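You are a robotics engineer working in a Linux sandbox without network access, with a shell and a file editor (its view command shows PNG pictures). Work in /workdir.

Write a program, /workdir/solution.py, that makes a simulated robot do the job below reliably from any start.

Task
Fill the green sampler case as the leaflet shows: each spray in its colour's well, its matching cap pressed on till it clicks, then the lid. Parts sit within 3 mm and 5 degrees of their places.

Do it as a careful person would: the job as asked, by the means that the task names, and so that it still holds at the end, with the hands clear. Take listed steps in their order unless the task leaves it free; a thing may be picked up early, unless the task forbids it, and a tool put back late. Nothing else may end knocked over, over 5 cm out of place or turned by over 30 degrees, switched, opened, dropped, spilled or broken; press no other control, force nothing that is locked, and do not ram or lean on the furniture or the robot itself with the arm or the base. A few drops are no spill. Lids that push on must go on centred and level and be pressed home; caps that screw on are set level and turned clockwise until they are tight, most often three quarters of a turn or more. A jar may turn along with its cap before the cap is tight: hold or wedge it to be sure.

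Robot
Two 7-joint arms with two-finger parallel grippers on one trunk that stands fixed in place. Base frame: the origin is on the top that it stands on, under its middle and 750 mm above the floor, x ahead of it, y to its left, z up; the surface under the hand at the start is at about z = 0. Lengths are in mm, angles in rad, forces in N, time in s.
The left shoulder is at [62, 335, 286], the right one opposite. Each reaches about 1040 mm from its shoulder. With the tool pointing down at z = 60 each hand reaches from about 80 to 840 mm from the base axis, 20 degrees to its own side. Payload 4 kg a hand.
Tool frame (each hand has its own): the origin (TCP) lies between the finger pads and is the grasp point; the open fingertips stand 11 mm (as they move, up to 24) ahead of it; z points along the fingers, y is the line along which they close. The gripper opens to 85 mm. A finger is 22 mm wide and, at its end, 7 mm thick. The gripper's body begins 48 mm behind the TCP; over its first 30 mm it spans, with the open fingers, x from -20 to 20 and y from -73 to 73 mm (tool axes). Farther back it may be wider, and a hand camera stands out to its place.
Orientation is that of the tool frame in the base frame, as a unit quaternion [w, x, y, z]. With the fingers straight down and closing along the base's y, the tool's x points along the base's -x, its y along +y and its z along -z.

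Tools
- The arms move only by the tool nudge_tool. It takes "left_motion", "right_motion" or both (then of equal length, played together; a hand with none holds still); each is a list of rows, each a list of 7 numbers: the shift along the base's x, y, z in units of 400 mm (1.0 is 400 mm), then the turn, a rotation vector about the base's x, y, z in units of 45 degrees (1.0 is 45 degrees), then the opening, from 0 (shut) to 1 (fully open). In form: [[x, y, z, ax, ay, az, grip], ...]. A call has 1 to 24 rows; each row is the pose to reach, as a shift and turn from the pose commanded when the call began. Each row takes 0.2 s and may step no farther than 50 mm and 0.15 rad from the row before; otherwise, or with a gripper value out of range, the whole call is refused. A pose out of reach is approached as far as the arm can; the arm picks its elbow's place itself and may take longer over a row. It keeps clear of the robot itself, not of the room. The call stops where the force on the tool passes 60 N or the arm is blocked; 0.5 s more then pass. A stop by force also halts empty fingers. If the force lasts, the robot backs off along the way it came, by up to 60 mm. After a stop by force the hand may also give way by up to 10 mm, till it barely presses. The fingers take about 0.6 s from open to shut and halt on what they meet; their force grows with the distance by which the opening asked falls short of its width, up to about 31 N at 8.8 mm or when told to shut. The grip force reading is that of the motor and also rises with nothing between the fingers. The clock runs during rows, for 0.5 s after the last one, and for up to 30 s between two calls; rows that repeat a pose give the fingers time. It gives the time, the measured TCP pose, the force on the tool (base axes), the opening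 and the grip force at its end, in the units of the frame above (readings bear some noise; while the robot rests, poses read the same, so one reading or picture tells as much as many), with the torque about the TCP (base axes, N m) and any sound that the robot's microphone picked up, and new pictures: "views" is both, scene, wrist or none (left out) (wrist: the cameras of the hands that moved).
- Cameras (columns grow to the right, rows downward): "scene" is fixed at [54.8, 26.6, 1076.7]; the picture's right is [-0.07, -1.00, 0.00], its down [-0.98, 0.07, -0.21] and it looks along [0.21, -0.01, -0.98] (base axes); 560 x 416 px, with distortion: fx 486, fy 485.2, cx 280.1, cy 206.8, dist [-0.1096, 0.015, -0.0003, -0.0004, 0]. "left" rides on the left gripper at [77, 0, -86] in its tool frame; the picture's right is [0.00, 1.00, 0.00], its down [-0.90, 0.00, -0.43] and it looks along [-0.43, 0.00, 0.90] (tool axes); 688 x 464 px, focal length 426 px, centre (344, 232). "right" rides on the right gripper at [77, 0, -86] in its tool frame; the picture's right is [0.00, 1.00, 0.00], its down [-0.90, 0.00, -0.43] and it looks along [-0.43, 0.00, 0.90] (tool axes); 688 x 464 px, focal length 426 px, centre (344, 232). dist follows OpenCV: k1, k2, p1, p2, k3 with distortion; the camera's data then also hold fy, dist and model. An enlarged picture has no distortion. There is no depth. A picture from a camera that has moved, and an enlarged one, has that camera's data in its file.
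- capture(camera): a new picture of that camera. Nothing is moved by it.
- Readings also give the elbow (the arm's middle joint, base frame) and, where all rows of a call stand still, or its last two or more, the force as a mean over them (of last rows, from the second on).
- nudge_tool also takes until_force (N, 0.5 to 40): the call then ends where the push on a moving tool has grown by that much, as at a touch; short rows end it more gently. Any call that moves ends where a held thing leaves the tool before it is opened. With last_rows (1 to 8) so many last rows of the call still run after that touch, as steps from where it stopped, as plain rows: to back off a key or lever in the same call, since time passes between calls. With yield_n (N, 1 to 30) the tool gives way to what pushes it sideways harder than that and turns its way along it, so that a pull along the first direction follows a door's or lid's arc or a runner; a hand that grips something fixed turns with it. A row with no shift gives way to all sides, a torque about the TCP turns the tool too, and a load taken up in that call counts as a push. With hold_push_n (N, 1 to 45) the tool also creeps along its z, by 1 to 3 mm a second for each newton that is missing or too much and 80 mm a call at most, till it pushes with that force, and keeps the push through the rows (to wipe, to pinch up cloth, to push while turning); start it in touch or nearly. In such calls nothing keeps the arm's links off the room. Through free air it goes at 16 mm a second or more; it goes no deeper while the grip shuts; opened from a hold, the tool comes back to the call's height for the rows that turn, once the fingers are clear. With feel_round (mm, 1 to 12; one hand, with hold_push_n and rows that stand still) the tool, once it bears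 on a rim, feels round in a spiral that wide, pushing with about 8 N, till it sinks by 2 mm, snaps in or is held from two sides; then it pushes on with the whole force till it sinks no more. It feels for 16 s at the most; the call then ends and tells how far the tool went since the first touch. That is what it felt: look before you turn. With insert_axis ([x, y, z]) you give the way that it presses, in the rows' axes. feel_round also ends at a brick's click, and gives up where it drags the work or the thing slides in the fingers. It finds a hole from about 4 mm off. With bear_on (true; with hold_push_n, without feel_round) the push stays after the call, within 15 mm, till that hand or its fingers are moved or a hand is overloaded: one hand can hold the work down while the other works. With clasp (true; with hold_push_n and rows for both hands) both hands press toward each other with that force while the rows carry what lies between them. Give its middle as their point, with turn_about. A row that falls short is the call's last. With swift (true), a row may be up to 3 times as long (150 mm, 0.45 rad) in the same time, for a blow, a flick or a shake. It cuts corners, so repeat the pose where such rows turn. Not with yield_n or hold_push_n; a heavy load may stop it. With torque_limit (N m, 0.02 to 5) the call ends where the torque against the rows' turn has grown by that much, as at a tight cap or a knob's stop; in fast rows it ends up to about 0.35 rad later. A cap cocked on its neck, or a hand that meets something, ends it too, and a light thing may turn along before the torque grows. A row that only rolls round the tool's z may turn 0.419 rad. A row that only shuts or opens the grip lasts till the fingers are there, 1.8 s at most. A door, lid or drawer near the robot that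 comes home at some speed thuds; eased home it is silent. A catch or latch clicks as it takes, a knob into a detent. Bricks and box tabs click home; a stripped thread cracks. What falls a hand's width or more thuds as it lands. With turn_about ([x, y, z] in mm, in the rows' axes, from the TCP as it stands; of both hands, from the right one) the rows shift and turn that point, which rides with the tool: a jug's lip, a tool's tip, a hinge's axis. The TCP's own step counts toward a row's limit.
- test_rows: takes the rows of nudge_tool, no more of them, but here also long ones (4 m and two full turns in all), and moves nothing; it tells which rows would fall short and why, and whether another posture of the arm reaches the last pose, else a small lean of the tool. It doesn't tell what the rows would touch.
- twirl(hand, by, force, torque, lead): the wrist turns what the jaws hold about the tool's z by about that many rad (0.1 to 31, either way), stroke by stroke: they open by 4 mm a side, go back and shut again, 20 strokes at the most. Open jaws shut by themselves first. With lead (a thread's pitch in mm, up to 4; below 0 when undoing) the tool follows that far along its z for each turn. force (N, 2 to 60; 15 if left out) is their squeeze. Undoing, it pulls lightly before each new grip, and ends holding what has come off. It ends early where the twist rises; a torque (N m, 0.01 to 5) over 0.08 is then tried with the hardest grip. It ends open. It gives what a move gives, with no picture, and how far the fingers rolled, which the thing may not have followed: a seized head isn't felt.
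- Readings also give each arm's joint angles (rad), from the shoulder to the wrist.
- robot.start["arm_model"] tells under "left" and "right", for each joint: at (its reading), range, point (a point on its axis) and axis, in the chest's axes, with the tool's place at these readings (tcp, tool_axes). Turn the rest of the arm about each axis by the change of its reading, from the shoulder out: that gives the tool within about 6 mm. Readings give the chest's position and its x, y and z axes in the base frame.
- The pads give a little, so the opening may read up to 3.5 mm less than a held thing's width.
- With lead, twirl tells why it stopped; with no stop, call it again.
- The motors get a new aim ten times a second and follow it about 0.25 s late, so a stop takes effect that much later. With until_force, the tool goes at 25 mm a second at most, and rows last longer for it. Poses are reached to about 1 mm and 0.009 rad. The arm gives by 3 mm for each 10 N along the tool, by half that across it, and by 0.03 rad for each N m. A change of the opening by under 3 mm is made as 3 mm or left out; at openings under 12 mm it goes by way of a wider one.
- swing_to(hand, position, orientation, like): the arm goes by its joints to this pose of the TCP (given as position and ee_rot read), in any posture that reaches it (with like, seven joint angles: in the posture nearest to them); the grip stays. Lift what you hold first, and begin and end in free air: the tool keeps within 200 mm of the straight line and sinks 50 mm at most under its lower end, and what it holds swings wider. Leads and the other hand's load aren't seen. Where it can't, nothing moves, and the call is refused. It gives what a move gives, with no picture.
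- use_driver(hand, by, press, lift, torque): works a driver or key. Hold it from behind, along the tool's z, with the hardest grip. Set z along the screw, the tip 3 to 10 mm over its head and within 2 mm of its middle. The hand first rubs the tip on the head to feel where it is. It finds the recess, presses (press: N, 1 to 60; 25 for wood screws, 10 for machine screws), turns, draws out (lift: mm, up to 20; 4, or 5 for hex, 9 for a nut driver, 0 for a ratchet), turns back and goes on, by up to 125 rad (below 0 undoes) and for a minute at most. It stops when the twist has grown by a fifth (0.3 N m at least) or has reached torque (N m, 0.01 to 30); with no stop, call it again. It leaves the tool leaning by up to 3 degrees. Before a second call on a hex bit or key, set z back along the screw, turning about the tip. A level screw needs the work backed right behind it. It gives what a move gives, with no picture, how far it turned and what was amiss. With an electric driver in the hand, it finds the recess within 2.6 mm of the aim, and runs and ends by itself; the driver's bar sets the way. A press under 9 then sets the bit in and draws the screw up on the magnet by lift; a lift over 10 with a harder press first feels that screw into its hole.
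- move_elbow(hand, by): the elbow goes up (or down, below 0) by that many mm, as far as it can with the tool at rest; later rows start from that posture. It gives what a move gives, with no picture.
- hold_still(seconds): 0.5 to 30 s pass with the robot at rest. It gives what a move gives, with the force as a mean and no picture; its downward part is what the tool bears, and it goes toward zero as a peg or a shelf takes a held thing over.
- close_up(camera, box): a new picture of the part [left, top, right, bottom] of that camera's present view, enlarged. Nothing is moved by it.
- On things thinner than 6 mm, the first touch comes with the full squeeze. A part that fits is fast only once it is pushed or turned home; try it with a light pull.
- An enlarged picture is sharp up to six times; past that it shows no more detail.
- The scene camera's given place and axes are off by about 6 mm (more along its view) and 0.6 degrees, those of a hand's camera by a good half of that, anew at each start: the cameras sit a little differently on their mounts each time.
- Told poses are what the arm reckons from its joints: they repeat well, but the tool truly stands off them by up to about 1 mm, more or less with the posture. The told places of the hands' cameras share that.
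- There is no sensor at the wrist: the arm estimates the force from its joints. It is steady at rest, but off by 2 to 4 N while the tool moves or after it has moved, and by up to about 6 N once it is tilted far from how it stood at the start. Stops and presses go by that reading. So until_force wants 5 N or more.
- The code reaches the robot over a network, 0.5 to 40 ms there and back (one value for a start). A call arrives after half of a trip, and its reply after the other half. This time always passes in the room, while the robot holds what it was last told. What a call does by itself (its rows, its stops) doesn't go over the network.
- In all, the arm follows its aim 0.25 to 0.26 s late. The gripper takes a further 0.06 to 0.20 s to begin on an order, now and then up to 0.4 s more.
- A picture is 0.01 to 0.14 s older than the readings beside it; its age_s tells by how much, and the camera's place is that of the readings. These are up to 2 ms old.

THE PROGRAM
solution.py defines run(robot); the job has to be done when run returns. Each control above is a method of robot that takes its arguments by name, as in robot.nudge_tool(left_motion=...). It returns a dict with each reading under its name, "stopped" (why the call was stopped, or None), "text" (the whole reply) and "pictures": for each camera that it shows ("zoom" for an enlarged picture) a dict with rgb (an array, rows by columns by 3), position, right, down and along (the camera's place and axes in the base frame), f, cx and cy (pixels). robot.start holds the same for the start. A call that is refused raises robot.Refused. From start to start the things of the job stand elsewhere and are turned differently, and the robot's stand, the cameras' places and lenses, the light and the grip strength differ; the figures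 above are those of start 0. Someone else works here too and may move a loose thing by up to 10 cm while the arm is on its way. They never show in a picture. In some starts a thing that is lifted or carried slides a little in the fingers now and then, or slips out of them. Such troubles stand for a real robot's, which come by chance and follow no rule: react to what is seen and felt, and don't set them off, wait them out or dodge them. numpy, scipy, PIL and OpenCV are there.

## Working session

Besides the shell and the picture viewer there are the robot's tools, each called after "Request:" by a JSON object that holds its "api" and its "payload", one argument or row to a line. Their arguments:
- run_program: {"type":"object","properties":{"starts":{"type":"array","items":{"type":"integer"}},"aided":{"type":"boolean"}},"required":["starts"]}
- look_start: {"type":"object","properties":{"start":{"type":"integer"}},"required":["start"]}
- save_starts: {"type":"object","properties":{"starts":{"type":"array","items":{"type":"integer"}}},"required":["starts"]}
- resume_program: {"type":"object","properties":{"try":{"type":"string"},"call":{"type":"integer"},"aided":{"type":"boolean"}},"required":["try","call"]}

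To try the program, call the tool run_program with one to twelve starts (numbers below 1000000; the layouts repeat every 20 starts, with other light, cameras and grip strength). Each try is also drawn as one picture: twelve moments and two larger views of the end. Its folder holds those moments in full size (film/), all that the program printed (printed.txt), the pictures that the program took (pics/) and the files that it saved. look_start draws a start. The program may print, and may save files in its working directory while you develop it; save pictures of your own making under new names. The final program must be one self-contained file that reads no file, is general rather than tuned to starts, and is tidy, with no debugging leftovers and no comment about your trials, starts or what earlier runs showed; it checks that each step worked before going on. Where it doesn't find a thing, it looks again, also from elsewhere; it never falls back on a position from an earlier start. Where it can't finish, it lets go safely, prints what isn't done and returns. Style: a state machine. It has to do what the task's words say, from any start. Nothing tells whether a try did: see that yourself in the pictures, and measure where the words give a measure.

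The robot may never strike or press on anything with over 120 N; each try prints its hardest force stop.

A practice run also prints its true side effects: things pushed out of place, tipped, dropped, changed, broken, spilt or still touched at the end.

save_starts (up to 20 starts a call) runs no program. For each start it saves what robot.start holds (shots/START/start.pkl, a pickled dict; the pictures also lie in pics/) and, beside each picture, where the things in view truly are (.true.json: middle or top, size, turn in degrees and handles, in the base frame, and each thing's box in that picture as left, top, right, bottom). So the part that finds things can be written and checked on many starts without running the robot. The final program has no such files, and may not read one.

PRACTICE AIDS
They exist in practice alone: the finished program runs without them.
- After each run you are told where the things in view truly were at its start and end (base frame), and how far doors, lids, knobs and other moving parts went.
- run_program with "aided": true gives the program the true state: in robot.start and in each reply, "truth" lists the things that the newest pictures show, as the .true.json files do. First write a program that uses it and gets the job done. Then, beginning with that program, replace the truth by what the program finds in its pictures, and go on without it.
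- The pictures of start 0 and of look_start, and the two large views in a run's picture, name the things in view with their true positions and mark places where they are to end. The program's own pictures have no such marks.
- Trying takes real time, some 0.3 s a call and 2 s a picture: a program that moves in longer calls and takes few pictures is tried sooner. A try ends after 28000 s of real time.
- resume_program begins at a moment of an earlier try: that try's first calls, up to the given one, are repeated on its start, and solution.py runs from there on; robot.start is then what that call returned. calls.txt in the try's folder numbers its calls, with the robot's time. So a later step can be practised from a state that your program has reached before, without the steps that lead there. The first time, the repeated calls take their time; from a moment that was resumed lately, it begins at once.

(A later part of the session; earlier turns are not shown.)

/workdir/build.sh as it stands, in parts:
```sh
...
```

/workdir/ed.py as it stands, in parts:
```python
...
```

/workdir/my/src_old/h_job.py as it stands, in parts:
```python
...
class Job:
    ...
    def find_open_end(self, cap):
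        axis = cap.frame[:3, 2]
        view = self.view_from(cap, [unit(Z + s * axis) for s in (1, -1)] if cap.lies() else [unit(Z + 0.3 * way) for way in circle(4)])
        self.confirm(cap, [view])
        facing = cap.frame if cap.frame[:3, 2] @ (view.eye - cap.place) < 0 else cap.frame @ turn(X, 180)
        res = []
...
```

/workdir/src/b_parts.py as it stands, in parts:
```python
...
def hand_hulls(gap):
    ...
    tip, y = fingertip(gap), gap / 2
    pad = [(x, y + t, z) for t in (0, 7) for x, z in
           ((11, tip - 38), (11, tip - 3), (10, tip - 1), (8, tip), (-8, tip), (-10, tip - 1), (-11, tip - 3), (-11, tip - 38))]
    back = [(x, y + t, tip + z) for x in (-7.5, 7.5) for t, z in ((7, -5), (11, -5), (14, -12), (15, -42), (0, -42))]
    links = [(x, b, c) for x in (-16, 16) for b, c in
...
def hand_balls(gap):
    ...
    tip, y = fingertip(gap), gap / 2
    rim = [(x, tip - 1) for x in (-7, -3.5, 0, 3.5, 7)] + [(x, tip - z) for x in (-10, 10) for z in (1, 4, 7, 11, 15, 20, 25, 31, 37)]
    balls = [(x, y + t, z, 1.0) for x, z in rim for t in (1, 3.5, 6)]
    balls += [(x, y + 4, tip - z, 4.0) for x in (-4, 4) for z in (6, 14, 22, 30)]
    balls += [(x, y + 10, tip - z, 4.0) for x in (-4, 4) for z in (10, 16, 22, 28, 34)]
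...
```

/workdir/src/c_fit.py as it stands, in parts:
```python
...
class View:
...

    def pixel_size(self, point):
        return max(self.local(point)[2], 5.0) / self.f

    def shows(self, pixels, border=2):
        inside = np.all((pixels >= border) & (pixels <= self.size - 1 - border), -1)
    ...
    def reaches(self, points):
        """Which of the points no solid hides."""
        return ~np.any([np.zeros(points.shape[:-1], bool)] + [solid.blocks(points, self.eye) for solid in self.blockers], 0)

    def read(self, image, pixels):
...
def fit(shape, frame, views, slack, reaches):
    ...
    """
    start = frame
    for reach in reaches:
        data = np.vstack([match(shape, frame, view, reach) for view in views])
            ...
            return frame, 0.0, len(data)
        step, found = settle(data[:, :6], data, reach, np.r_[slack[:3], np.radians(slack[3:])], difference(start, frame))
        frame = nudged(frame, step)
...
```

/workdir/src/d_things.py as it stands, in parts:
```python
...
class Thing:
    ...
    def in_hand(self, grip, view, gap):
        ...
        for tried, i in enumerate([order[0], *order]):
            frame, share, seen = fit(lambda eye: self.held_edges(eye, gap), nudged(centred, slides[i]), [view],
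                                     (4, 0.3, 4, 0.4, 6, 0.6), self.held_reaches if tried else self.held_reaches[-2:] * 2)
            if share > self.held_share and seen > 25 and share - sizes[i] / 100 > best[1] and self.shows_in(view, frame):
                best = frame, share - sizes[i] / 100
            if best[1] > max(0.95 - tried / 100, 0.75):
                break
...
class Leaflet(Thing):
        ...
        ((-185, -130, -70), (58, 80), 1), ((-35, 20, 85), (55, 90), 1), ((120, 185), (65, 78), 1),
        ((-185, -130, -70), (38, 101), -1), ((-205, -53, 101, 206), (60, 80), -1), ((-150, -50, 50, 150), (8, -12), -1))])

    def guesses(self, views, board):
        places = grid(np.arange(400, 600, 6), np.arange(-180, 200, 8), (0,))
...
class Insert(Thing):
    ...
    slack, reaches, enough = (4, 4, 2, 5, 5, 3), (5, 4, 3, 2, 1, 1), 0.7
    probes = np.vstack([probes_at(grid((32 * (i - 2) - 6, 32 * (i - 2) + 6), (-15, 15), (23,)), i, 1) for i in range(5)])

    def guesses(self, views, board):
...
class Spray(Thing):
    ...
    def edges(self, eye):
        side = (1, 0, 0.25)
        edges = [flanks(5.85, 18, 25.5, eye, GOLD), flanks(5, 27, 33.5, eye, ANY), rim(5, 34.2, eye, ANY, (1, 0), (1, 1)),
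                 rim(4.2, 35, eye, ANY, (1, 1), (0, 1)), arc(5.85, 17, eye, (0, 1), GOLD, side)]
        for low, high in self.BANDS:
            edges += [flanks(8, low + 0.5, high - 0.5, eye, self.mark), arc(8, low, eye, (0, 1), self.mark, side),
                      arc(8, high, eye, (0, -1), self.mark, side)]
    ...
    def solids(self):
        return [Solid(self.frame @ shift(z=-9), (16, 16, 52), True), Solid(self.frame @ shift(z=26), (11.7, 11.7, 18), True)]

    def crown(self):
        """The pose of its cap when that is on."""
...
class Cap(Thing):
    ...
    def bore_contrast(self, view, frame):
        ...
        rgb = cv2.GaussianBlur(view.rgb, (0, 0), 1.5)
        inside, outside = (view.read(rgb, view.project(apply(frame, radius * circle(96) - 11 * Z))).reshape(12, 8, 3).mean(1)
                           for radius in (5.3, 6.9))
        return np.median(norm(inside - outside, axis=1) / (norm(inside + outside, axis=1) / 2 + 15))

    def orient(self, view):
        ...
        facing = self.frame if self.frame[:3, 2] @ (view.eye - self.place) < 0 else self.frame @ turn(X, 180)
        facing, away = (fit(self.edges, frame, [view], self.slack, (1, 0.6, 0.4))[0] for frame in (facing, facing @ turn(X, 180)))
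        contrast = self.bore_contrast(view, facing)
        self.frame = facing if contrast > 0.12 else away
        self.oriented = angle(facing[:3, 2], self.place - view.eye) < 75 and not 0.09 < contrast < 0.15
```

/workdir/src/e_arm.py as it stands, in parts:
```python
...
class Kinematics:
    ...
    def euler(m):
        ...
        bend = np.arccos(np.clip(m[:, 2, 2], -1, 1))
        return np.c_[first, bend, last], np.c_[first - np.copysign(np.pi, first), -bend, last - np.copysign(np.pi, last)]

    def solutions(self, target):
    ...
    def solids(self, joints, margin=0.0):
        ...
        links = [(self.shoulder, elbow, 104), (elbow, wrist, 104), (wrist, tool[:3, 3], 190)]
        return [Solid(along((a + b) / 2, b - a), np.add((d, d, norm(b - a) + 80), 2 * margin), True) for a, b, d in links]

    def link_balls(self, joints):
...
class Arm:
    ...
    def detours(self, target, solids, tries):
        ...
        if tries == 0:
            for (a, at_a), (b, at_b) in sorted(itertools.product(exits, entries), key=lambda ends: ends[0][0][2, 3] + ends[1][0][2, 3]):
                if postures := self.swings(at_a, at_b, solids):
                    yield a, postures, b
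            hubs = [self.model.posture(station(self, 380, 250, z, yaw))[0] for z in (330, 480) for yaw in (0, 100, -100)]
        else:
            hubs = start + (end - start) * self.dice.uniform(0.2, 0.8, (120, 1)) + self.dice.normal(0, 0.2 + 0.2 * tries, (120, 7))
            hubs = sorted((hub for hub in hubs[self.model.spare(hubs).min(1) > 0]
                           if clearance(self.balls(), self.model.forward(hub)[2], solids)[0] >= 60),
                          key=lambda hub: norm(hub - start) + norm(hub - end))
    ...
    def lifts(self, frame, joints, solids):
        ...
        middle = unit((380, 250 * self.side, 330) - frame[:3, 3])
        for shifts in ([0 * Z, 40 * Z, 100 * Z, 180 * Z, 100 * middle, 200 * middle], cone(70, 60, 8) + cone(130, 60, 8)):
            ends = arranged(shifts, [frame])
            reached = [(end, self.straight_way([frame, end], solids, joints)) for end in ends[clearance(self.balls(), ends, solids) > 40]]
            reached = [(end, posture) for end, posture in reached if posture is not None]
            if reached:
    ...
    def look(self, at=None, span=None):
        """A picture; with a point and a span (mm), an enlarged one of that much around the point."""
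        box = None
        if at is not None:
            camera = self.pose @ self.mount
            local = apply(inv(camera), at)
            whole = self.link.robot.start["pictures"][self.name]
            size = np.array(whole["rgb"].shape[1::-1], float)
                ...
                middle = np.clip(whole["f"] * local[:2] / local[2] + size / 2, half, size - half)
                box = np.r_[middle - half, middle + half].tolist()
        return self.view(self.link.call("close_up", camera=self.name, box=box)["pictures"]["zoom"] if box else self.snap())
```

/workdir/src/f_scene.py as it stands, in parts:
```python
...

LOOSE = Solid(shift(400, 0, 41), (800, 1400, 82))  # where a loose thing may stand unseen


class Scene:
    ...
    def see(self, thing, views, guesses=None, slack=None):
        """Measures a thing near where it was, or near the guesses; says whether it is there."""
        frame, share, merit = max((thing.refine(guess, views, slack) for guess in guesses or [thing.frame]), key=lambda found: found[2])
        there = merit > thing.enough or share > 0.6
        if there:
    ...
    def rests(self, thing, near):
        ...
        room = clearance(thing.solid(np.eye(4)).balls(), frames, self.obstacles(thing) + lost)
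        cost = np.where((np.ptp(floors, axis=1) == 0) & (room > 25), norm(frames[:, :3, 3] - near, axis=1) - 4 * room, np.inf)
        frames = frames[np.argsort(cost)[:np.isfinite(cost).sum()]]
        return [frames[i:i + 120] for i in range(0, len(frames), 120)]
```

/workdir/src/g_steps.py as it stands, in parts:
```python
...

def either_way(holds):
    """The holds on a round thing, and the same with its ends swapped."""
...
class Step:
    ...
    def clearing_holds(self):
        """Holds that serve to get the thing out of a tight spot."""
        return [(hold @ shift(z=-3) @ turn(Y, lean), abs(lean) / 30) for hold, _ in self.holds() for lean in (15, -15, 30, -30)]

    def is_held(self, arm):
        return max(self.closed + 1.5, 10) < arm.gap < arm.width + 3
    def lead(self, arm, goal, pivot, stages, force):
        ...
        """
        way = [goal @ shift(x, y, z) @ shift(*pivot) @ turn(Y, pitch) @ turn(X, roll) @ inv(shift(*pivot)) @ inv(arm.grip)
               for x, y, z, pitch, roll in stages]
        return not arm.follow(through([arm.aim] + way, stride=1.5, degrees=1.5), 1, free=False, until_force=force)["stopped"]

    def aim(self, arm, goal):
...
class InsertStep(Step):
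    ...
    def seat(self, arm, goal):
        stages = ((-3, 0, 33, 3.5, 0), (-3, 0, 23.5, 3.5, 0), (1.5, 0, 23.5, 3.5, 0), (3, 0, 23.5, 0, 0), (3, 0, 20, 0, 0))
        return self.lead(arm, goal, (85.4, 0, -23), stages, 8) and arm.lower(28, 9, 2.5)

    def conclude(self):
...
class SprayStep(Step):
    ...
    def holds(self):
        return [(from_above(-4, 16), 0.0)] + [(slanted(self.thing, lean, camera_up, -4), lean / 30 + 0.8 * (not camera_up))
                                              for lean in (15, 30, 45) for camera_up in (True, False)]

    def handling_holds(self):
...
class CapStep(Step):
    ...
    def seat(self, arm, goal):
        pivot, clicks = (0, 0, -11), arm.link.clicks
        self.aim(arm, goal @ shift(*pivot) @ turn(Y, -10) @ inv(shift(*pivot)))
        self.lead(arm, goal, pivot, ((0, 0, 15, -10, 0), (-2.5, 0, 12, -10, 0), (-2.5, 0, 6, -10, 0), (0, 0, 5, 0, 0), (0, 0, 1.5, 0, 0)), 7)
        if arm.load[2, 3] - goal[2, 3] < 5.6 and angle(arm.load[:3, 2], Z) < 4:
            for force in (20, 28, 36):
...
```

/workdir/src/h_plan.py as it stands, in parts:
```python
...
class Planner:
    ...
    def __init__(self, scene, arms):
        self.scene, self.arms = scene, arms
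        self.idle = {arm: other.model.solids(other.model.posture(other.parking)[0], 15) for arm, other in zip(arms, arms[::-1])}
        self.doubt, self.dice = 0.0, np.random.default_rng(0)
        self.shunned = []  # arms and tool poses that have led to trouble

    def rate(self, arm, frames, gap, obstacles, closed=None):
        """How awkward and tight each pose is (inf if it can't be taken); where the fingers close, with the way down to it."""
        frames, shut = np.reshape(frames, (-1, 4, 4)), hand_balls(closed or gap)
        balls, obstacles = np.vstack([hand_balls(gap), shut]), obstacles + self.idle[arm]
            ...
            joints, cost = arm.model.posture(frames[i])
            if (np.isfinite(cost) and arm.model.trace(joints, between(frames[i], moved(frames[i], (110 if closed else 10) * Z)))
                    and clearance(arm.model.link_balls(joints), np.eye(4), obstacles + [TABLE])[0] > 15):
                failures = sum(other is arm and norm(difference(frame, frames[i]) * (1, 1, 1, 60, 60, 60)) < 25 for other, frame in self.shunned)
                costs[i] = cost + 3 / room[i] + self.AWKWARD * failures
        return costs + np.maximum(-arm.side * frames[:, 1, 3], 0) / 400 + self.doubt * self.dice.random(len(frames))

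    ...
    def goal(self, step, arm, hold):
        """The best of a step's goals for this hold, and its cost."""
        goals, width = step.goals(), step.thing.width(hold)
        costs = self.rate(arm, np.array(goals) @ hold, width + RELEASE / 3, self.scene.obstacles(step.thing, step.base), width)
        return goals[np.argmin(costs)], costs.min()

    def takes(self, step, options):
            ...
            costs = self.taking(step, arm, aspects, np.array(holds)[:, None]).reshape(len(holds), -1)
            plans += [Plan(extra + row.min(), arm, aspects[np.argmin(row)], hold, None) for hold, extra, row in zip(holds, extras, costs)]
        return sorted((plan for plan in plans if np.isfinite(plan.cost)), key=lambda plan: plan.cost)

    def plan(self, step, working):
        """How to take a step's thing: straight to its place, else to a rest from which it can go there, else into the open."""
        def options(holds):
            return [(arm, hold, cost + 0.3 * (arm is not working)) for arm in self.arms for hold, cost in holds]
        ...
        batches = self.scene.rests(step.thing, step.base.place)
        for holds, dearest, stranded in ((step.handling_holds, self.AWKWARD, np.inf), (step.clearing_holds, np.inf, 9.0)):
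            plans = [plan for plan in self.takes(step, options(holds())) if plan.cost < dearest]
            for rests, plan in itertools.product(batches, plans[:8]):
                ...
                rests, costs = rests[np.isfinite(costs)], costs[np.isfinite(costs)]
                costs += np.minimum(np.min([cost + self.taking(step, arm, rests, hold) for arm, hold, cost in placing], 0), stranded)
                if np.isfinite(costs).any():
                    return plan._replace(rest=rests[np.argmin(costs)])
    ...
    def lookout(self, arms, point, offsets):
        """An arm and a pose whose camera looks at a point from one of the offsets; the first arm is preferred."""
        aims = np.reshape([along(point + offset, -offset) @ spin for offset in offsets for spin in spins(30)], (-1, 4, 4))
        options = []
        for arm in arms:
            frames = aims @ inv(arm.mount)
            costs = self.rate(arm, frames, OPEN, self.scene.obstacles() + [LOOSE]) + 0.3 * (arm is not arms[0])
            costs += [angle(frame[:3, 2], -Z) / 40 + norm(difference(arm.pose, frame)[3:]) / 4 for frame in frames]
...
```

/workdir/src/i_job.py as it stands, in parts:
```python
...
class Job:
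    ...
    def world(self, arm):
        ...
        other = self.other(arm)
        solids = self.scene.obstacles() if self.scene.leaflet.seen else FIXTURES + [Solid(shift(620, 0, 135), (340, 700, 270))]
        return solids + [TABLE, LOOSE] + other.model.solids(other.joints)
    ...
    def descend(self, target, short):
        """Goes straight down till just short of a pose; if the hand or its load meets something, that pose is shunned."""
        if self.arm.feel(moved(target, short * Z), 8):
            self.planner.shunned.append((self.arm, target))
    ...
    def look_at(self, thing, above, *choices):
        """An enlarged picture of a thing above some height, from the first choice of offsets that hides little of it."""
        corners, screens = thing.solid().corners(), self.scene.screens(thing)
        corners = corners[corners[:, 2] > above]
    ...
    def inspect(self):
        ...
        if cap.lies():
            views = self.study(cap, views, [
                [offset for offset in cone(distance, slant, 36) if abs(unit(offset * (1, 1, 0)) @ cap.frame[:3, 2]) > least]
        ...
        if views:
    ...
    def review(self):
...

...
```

```bash
cd /workdir && cp -r src my/src_043 && python3 - <<'E'
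from ed import sub
sub('c_fit.py','''    def pixel_size(self, point):
        return max(self.local(point)[2], 5.0) / self.f

''','')
sub('b_parts.py','''    pad = [(x, y + t, z) for t in (0, 7) for x, z in
           ((11, tip - 38), (11, tip - 3), (10, tip - 1), (8, tip), (-8, tip), (-10, tip - 1), (-11, tip - 3), (-11, tip - 38))]
''','''    pad = [(s * x, y + t, tip - z) for t in (0, 7) for s in (1, -1) for x, z in ((11, 38), (11, 3), (10, 1), (8, 0))]
''')
sub('b_parts.py','''    rim = [(x, tip - 1) for x in (-7, -3.5, 0, 3.5, 7)] + [(x, tip - z) for x in (-10, 10) for z in (1, 4, 7, 11, 15, 20, 25, 31, 37)]
    balls = [(x, y + t, z, 1.0) for x, z in rim for t in (1, 3.5, 6)]
''','''    border = [(x, tip - 1) for x in (-7, -3.5, 0, 3.5, 7)]
    border += [(x, tip - z) for x in (-10, 10) for z in (1, 4, 7, 11, 15, 20, 25, 31, 37)]
    balls = [(x, y + t, z, 1.0) for x, z in border for t in (1, 3.5, 6)]
''')
sub('c_fit.py','''        return ~np.any([np.zeros(points.shape[:-1], bool)] + [solid.blocks(points, self.eye) for solid in self.blockers], 0)
''','''        free = np.ones(points.shape[:-1], bool)
        for solid in self.blockers:
            free &= ~solid.blocks(points, self.eye)
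        return free
''')
sub('c_fit.py','''    start = frame
    for reach in reaches:''','''    start, spread = frame, np.r_[slack[:3], np.radians(slack[3:])]
    for reach in reaches:''')
sub('c_fit.py','''reach, np.r_[slack[:3], np.radians(slack[3:])], difference(start, frame))''','''reach, spread, difference(start, frame))''')
sub('d_things.py','''            frame, share, seen = fit(lambda eye: self.held_edges(eye, gap), nudged(centred, slides[i]), [view],
                                     (4, 0.3, 4, 0.4, 6, 0.6), self.held_reaches if tried else self.held_reaches[-2:] * 2)
            if share > self.held_share and seen > 25 and share - sizes[i] / 100 > best[1] and self.shows_in(view, frame):
                best = frame, share - sizes[i] / 100
''','''            reaches = self.held_reaches if tried else self.held_reaches[-2:] * 2
            frame, share, seen = fit(lambda eye: self.held_edges(eye, gap), nudged(centred, slides[i]), [view],
                                     (4, 0.3, 4, 0.4, 6, 0.6), reaches)
            merit = share - sizes[i] / 100
            if share > self.held_share and seen > 25 and merit > best[1] and self.shows_in(view, frame):
                best = frame, merit
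''')
sub('d_things.py','''        ((-185, -130, -70), (38, 101), -1), ((-205, -53, 101, 206), (60, 80), -1), ((-150, -50, 50, 150), (8, -12), -1))])
''','''        ((-185, -130, -70), (38, 101), -1), ((-205, -53, 101, 206), (60, 80), -1),
        ((-150, -50, 50, 150), (8, -12), -1))])
''')
sub('d_things.py','''    probes = np.vstack([probes_at(grid((32 * (i - 2) - 6, 32 * (i - 2) + 6), (-15, 15), (23,)), i, 1) for i in range(5)])
''','''    probes = np.vstack([probes_at(grid((-6, 6), (-15, 15), (23,)) + 32 * (i - 2) * X, i, 1) for i in range(5)])
''')
sub('d_things.py','''        edges = [flanks(5.85, 18, 25.5, eye, GOLD), flanks(5, 27, 33.5, eye, ANY), rim(5, 34.2, eye, ANY, (1, 0), (1, 1)),
                 rim(4.2, 35, eye, ANY, (1, 1), (0, 1)), arc(5.85, 17, eye, (0, 1), GOLD, side)]
''','''        edges = [flanks(5.85, 18, 25.5, eye, GOLD), flanks(5, 27, 33.5, eye, ANY),
                 rim(5, 34.2, eye, ANY, (1, 0), (1, 1)), rim(4.2, 35, eye, ANY, (1, 1), (0, 1)),
                 arc(5.85, 17, eye, (0, 1), GOLD, side)]
''')
sub('d_things.py','''        return [Solid(self.frame @ shift(z=-9), (16, 16, 52), True), Solid(self.frame @ shift(z=26), (11.7, 11.7, 18), True)]
''','''        return [Solid(self.frame @ shift(z=-9), (16, 16, 52), True),
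                Solid(self.frame @ shift(z=26), (11.7, 11.7, 18), True)]
''')
sub('d_things.py','''        inside, outside = (view.read(rgb, view.project(apply(frame, radius * circle(96) - 11 * Z))).reshape(12, 8, 3).mean(1)
                           for radius in (5.3, 6.9))
''','''        rings = (view.project(apply(frame, radius * circle(96) - 11 * Z)) for radius in (5.3, 6.9))
        inside, outside = (view.read(rgb, ring).reshape(12, 8, 3).mean(1) for ring in rings)
''')
sub('d_things.py','''        facing, away = (fit(self.edges, frame, [view], self.slack, (1, 0.6, 0.4))[0] for frame in (facing, facing @ turn(X, 180)))
''','''        facing, away = (fit(self.edges, frame, [view], self.slack, (1, 0.6, 0.4))[0]
                        for frame in (facing, facing @ turn(X, 180)))
''')
sub('e_arm.py','''        return np.c_[first, bend, last], np.c_[first - np.copysign(np.pi, first), -bend, last - np.copysign(np.pi, last)]
''','''        flipped = np.c_[first - np.copysign(np.pi, first), -bend, last - np.copysign(np.pi, last)]
        return np.c_[first, bend, last], flipped
''')
sub('e_arm.py','''        return [Solid(along((a + b) / 2, b - a), np.add((d, d, norm(b - a) + 80), 2 * margin), True) for a, b, d in links]
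''','''        return [Solid(along((a + b) / 2, b - a), np.add((width, width, norm(b - a) + 80), 2 * margin), True)
                for a, b, width in links]
''')
sub('e_arm.py','''            for (a, at_a), (b, at_b) in sorted(itertools.product(exits, entries), key=lambda ends: ends[0][0][2, 3] + ends[1][0][2, 3]):
''','''            pairs = sorted(itertools.product(exits, entries), key=lambda ends: sum(frame[2, 3] for frame, _ in ends))
            for (a, at_a), (b, at_b) in pairs:
''')
sub('e_arm.py','''            hubs = [self.model.posture(station(self, 380, 250, z, yaw))[0] for z in (330, 480) for yaw in (0, 100, -100)]
''','''            hubs = [self.model.posture(station(self, 380, 250, z, yaw))[0]
                    for z, yaw in grid((330, 480), (0, 100, -100))]
''')
sub('e_arm.py','''            hubs = start + (end - start) * self.dice.uniform(0.2, 0.8, (120, 1)) + self.dice.normal(0, 0.2 + 0.2 * tries, (120, 7))
''','''            hubs = start + (end - start) * self.dice.uniform(0.2, 0.8, (120, 1))
            hubs += self.dice.normal(0, 0.2 + 0.2 * tries, hubs.shape)
''')
sub('e_arm.py','''        for shifts in ([0 * Z, 40 * Z, 100 * Z, 180 * Z, 100 * middle, 200 * middle], cone(70, 60, 8) + cone(130, 60, 8)):
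            ends = arranged(shifts, [frame])
            reached = [(end, self.straight_way([frame, end], solids, joints)) for end in ends[clearance(self.balls(), ends, solids) > 40]]
''','''        usual = [0 * Z, 40 * Z, 100 * Z, 180 * Z, 100 * middle, 200 * middle]
        for shifts in (usual, cone(70, 60, 8) + cone(130, 60, 8)):
            ends = arranged(shifts, [frame])
            ends = ends[clearance(self.balls(), ends, solids) > 40]
            reached = [(end, self.straight_way([frame, end], solids, joints)) for end in ends]
''')
sub('e_arm.py','''        box = None
        if at is not None:
            camera = self.pose @ self.mount
            local = apply(inv(camera), at)
''','''        if at is not None:
            local = apply(inv(self.pose @ self.mount), at)
''')
sub('e_arm.py','''                box = np.r_[middle - half, middle + half].tolist()
        return self.view(self.link.call("close_up", camera=self.name, box=box)["pictures"]["zoom"] if box else self.snap())
''','''                box = np.r_[middle - half, middle + half].tolist()
                return self.view(self.link.call("close_up", camera=self.name, box=box)["pictures"]["zoom"])
        return self.view(self.snap())
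''')
sub('f_scene.py','''        frame, share, merit = max((thing.refine(guess, views, slack) for guess in guesses or [thing.frame]), key=lambda found: found[2])
''','''        fits = [thing.refine(guess, views, slack) for guess in guesses or [thing.frame]]
        frame, share, merit = max(fits, key=lambda found: found[2])
''')
sub('f_scene.py','''        cost = np.where((np.ptp(floors, axis=1) == 0) & (room > 25), norm(frames[:, :3, 3] - near, axis=1) - 4 * room, np.inf)
''','''        fit_for_use = (np.ptp(floors, axis=1) == 0) & (room > 25)
        cost = np.where(fit_for_use, norm(frames[:, :3, 3] - near, axis=1) - 4 * room, np.inf)
''')
sub('g_steps.py','''        return [(hold @ shift(z=-3) @ turn(Y, lean), abs(lean) / 30) for hold, _ in self.holds() for lean in (15, -15, 30, -30)]
''','''        return [(hold @ shift(z=-3) @ turn(Y, lean), abs(lean) / 30)
                for hold, _ in self.holds() for lean in (15, -15, 30, -30)]
''')
sub('g_steps.py','''        way = [goal @ shift(x, y, z) @ shift(*pivot) @ turn(Y, pitch) @ turn(X, roll) @ inv(shift(*pivot)) @ inv(arm.grip)
               for x, y, z, pitch, roll in stages]
        return not arm.follow(through([arm.aim] + way, stride=1.5, degrees=1.5), 1, free=False, until_force=force)["stopped"]
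''','''        way = [goal @ shift(x, y, z) @ tilt(pivot, pitch, roll) @ inv(arm.grip) for x, y, z, pitch, roll in stages]
        way = through([arm.aim] + way, stride=1.5, degrees=1.5)
        return not arm.follow(way, settle=1, free=False, until_force=force)["stopped"]
''')
sub('g_steps.py','''def either_way(holds):''','''def tilt(pivot, pitch, roll=0):
    return shift(*pivot) @ turn(Y, pitch) @ turn(X, roll) @ inv(shift(*pivot))


def either_way(holds):''')
sub('g_steps.py','''        stages = ((-3, 0, 33, 3.5, 0), (-3, 0, 23.5, 3.5, 0), (1.5, 0, 23.5, 3.5, 0), (3, 0, 23.5, 0, 0), (3, 0, 20, 0, 0))
''','''        stages = ((-3, 0, 33, 3.5, 0), (-3, 0, 23.5, 3.5, 0), (1.5, 0, 23.5, 3.5, 0),
                  (3, 0, 23.5, 0, 0), (3, 0, 20, 0, 0))
''')
sub('g_steps.py','''        return [(from_above(-4, 16), 0.0)] + [(slanted(self.thing, lean, camera_up, -4), lean / 30 + 0.8 * (not camera_up))
                                              for lean in (15, 30, 45) for camera_up in (True, False)]
''','''        leaning = [(slanted(self.thing, lean, camera_up, -4), lean / 30 + 0.8 * (not camera_up))
                   for lean in (15, 30, 45) for camera_up in (True, False)]
        return [(from_above(-4, 16), 0.0)] + leaning
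''')
sub('g_steps.py','''        self.aim(arm, goal @ shift(*pivot) @ turn(Y, -10) @ inv(shift(*pivot)))
        self.lead(arm, goal, pivot, ((0, 0, 15, -10, 0), (-2.5, 0, 12, -10, 0), (-2.5, 0, 6, -10, 0), (0, 0, 5, 0, 0), (0, 0, 1.5, 0, 0)), 7)
''','''        stages = ((0, 0, 15, -10, 0), (-2.5, 0, 12, -10, 0), (-2.5, 0, 6, -10, 0), (0, 0, 5, 0, 0), (0, 0, 1.5, 0, 0))
        self.aim(arm, goal @ tilt(pivot, -10))
        self.lead(arm, goal, pivot, stages, 7)
''')
sub('h_plan.py','''        self.idle = {arm: other.model.solids(other.model.posture(other.parking)[0], 15) for arm, other in zip(arms, arms[::-1])}
''','''        self.idle = {arm: other.model.solids(other.model.posture(other.parking)[0], 15)
                     for arm, other in zip(arms, arms[::-1])}
''')
sub('h_plan.py','''        """How awkward and tight each pose is (inf if it can't be taken); where the fingers close, with the way down to it."""
''','''        """How awkward and tight each pose is, or inf; where the fingers close, the way down to it counts too."""
''')
sub('h_plan.py','''            if (np.isfinite(cost) and arm.model.trace(joints, between(frames[i], moved(frames[i], (110 if closed else 10) * Z)))
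''','''            way_up = between(frames[i], moved(frames[i], (110 if closed else 10) * Z))
            if (np.isfinite(cost) and arm.model.trace(joints, way_up)
''')
sub('h_plan.py','''                failures = sum(other is arm and norm(difference(frame, frames[i]) * (1, 1, 1, 60, 60, 60)) < 25 for other, frame in self.shunned)
''','''                failures = sum(other is arm and norm(difference(frame, frames[i]) * (1, 1, 1, 60, 60, 60)) < 25
                               for other, frame in self.shunned)
''')
sub('h_plan.py','''        goals, width = step.goals(), step.thing.width(hold)
        costs = self.rate(arm, np.array(goals) @ hold, width + RELEASE / 3, self.scene.obstacles(step.thing, step.base), width)
''','''        goals, width, obstacles = step.goals(), step.thing.width(hold), self.scene.obstacles(step.thing, step.base)
        costs = self.rate(arm, np.array(goals) @ hold, width + RELEASE / 3, obstacles, width)
''')
sub('h_plan.py','''            plans += [Plan(extra + row.min(), arm, aspects[np.argmin(row)], hold, None) for hold, extra, row in zip(holds, extras, costs)]
''','''            plans += [Plan(extra + row.min(), arm, aspects[np.argmin(row)], hold, None)
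                      for hold, extra, row in zip(holds, extras, costs)]
''')
sub('h_plan.py','''        """How to take a step's thing: straight to its place, else to a rest from which it can go there, else into the open."""
''','''        """How to take a step's thing: to its place, else to a rest from which it can go there, else into the open."""
''')
sub('h_plan.py','''        for holds, dearest, stranded in ((step.handling_holds, self.AWKWARD, np.inf), (step.clearing_holds, np.inf, 9.0)):
''','''        for holds, dearest, stranded in ((step.handling_holds, self.AWKWARD, np.inf), (step.clearing_holds, np.inf, 9)):
''')
sub('h_plan.py','''                costs += np.minimum(np.min([cost + self.taking(step, arm, rests, hold) for arm, hold, cost in placing], 0), stranded)
''','''                onward = [cost + self.taking(step, arm, rests, hold) for arm, hold, cost in placing]
                costs += np.minimum(np.min(onward, 0), stranded)
''')
sub('h_plan.py','''        aims = np.reshape([along(point + offset, -offset) @ spin for offset in offsets for spin in spins(30)], (-1, 4, 4))
''','''        aims = [along(point + offset, -offset) @ spin for offset in offsets for spin in spins(30)]
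''')
sub('h_plan.py','''            frames = aims @ inv(arm.mount)
''','''            frames = np.reshape(aims, (-1, 4, 4)) @ inv(arm.mount)
''')
sub('f_scene.py','''LOOSE = Solid(shift(400, 0, 41), (800, 1400, 82))  # where a loose thing may stand unseen
''','''LOOSE = Solid(shift(400, 0, 41), (800, 1400, 82))  # where a loose thing may stand unseen
BACK = Solid(shift(620, 0, 135), (340, 700, 270))  # where the leaflet may stand until it is found
''')
sub('i_job.py','''FIXTURES + [Solid(shift(620, 0, 135), (340, 700, 270))]''','''FIXTURES + [BACK]''')
sub('i_job.py','''        """Goes straight down till just short of a pose; if the hand or its load meets something, that pose is shunned."""
''','''        """Goes straight down till just short of a pose; if something is in the way, that pose is shunned."""
''')
sub('i_job.py','''        """An enlarged picture of a thing above some height, from the first choice of offsets that hides little of it."""
''','''        """An enlarged picture of a thing above some height, from the first choice of offsets that shows it well."""
''')
sub('i_job.py','''            views = self.study(cap, views, [
                [offset for offset in cone(distance, slant, 36) if abs(unit(offset * (1, 1, 0)) @ cap.frame[:3, 2]) > least]
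''','''            axis = cap.frame[:3, 2]
            views = self.study(cap, views, [
                [offset for offset in cone(distance, slant, 36) if abs(unit(offset * (1, 1, 0)) @ axis) > least]
''')
sub('i_job.py','''                if thing not in scene.packed + [self.arm.held] and not scene.see(thing, [view.among(scene.screens(thing))]):
''','''                loose = thing not in scene.packed + [self.arm.held]
                if loose and not scene.see(thing, [view.among(scene.screens(thing))]):
''')
sub('i_job.py','''        print("Not in place: " + (", ".join(step.thing.name for step in self.steps if not step.done) or "nothing") + ".")
''','''        print(f"Not in place: {', '.join(step.thing.name for step in self.steps if not step.done)}.")
''')
E
./build.sh; awk 'length>120{print FILENAME":"FNR":"$0}' src/*.py; python3 t_i66.py | head -3; cat x_debug.py
```

```text
1.5582016640259337 right [[ -0.64   0.    -0.77  18.67]
 [ -0.    -1.     0.    -0.  ]
 [ -0.77   0.     0.64 -23.7 ]

import pickle,time as _time
np.set_printoptions(precision=1,suppress=True,linewidth=170)
K=np.array((1,1,1,57.3,57.3,57.3)); KEPT=[]; JOB=[]; T0=_time.time()
def note(*a):
    t=JOB[0].link.readings['time'] if JOB else 0
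    open('log.txt','a').write(f'{t:.0f} '+' '.join(f'{x:.2f}' if isinstance(x,float) else str(x) for x in a)+'\n')
def print(*a): note('PRINT',*a)
def keep(tag,view,shape,frame):
    im=view.rgb[...,::-1].clip(0,255).astype(np.uint8).copy()
    raw=cv2.imencode('.jpg',im,[1,96])[1]
    e=shape(apply(inv(frame),view.eye))
    im[view.hidden>0]=(im[view.hidden>0]*0.7+np.array([40,0,40])).astype(np.uint8)
    P=apply(frame,e[:,:3])
    for (u,v),ok in zip(view.project(P),view.reaches(P)):
        if abs(u)<1e4 and abs(v)<1e4: cv2.circle(im,(int(round(u*16)),int(round(v*16))),10,(0,0,255) if ok else (255,128,0),-1,cv2.LINE_AA,4)
    n=f'k{len(KEPT):03d}_{tag}'; KEPT.append(n)
    cv2.imwrite(n+'.jpg',im)
    d={k:x for k,x in vars(view).items() if k not in('tints','rgb','blockers','hidden')}
    pickle.dump(dict(d,png=cv2.imencode('.png',view.hidden)[1],jpg=raw,frame=frame,blocks=[(s.frame,2*s.half,s.round) for s in view.blockers]),open(n+'.pkl','wb'))
    return n[:4]
TRUTH={}; NCALL=[0]
def true_of(thing):
    w=thing.name.split()
    for n,p in TRUTH.items():
        if all(x in n for x in w) and (('cap' in n)==('cap' in w)): return p
def terr(thing,frame):
    p=true_of(thing); return '' if p is None else f'err {frame[:3,3]-p}'
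def wrap(cls,name):
    old=getattr(cls,name)
    def deco(f): setattr(cls,name,lambda *a,**k: f(old,*a,**k))
    return deco
@wrap(Link,'call')
def _(old,self,control,**k):
    try: r=old(self,control,**k)
    except Trouble as e: note('REFUSED',str(e)[:70],np.round(self.readings[k.get('hand','left')+'_joint angles'],2).tolist(),np.round(k.get('like',0),2).tolist()); raise
    NCALL[0]+=1
    if r.get('truth'):
        TRUTH.clear()
        for t in r['truth']:
            if 'centre' in t: TRUTH[t['name']]=np.array(t['centre'],float)
    if r.get('heard'): note('heard',r['heard'])
    if r.get('stopped') and 'as much as was asked' not in r['stopped']: note('STOP',r['stopped'][:110])
    return r
MERIT=[]
@wrap(Thing,'refine')
def _(old,self,*a,**k):
    r=old(self,*a,**k); MERIT.append(r); return r
@wrap(Scene,'see')
def _(old,self,thing,views,*a,**k):
    MERIT.clear(); f0=thing.frame; ok=old(self,thing,views,*a,**k); f,sh,m=max(MERIT,key=lambda r:r[2])
    note('  see' if ok else '  UNSEEN',thing.name,sh,m,difference(f0,f)*K,terr(thing,f),*[keep('see',v,thing.edges,f) for v in views]); return ok
@wrap(Scene,'seek')
def _(old,self,thing,views):
    MERIT.clear(); ok=old(self,thing,views); m=max([r[2] for r in MERIT]+[0.])
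    if len(views)<6: note('  seek',thing.name,ok,m,thing.place,terr(thing,thing.frame),keep('seek',views[-1],thing.edges,thing.frame))
    elif not ok: note('  NOT FOUND',thing.name,m)
    return ok
@wrap(Thing,'in_hand')
def _(old,self,grip,view,gap):
    g=old(self,grip,view,gap); sh=lambda e:self.held_edges(e,gap); G=grip if g is None else g
    _,s,n=fit(sh,G,[view],(.01,)*6,(0.4,))
    note('  grip' if g is not None else '  NOGRIP',s,n,difference(grip,G)*K,gap,terr(self,JOB[0].arm.pose@G),keep('grip',view,sh,G)); return g
@wrap(Cap,'orient')
def _(old,self,view):
    old(self,view); facing=self.frame if self.frame[:3,2]@(view.eye-self.place)<0 else self.frame@turn(X,180)
    note('  bore',self.bore_contrast(view,facing),self.frame[:3,2])
@wrap(Planner,'plan')
def _(old,self,step,w):
    t=_time.time(); p=old(self,step,w)
    note('  plan',p.arm.name,f'lean {angle(-p.hold[:3,2],Z):.0f}',p.cost,'' if p.rest is None else f'rest {p.rest[:3,3]} {p.rest[:3,2]}',f'cpu {_time.time()-t:.0f}'); return p
def _seat(old,self,arm,goal):
    ok=old(self,arm,goal); off=inv(goal)@arm.load
    note('  seat',ok,untwist(off)*K,arm.reading('force')); return ok
for c in (InsertStep,SprayStep,CapStep,LidStep): wrap(c,'seat')(_seat)
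@wrap(Arm,'feel')
def _(old,self,target,force,*a):
    hit=old(self,target,force,*a)
    if hit and self.held: note('  felt',force,'h',self.load[2,3]-JOB[0].step.goals()[0][2,3])
    return hit
@wrap(Arm,'travel')
def _(old,self,target,solids):
    try: return old(self,target,solids)
    except Trouble as e:
        if 'no free way' in str(e): pickle.dump(dict(name=self.name,aim=self.aim,readings={k:v for k,v in self.link.readings.items() if k!='pictures'},target=target,solids=[(s.frame,2*s.half,s.round) for s in solids],held=self.held and self.held.name,grip=self.grip),open(f'travel{int(self.link.readings["time"])}.pkl','wb'))
        raise
def snapshot(job):
    things=[job.scene.board,job.scene.leaflet]+job.scene.parts
    return dict(things={t.name:(t.frame,t.seen,t.oriented) for t in things},packed=[t.name for t in job.scene.packed],done=[(s.done,s.clicked) for s in job.steps],
      arms=[dict(gains=a.gains,mount=a.mount,told_mount=a.told_mount,opening=a.opening,grip=a.grip,held=a.held and a.held.name) for a in job.arms],arm=job.arms.index(job.arm),step=job.steps.index(job.step),rest=job.rest,misses=job.misses,
      readings={k:v for k,v in job.link.readings.items() if k not in('pictures','truth')})
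SNAPS={}
Job.PATIENCE=8
def _state(name):
    def f(old,self):
        if not JOB: JOB.append(self); pickle.dump(self.link.robot.start,open('start.pkl','wb'))
        if name!='choose': note(name.upper(),self.step.thing.name,f'#{NCALL[0]}')
        else: SNAPS[NCALL[0]]=snapshot(self); pickle.dump(SNAPS,open('snaps.pkl','wb'))
        if name in('finish','give_up'): note('real time',_time.time()-T0)
        return old(self)
    return f
for s in State:
    if s is not State.END: wrap(Job,s.name.lower())(_state(s.name.lower()))
def restore(robot,folder,call):
    d=pickle.load(open(f'/workdir/runs/{folder}/snaps.pkl','rb'))[call]; now=dict(robot.start)
    robot.start={**pickle.load(open(f'/workdir/runs/{folder}/start.pkl','rb')),**d['readings'],**{k:v for k,v in now.items() if k!='pictures'}}
    job=Job(robot); T={t.name:t for t in [job.scene.board,job.scene.leaflet]+job.scene.parts}; NCALL[0]=call
    for n,f in d['things'].items(): T[n].frame,T[n].seen,T[n].oriented=f
    job.scene.packed=[T[n] for n in d['packed']]
    for s,x in zip(job.steps,d['done']): s.done,s.clicked=x
    for a,x in zip(job.arms,d['arms']): vars(a).update(x); a.held=T.get(x['held'])
    job.arm=job.arms[d['arm']]; job.step=job.steps[d['step']]; job.rest=d['rest']; job.misses=d['misses']
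    return job
```

```bash
cd /workdir && python3 - <<'E'
from ed import sub
sub('i_job.py','''        print(f"Not in place: {', '.join(step.thing.name for step in self.steps if not step.done)}.")
''','''        left = [step.thing.name for step in self.steps if not step.done]
        print(f"Not in place: {', '.join(left) or 'nothing'}.")
''')
E
./build.sh
```

```text
(no output)
```

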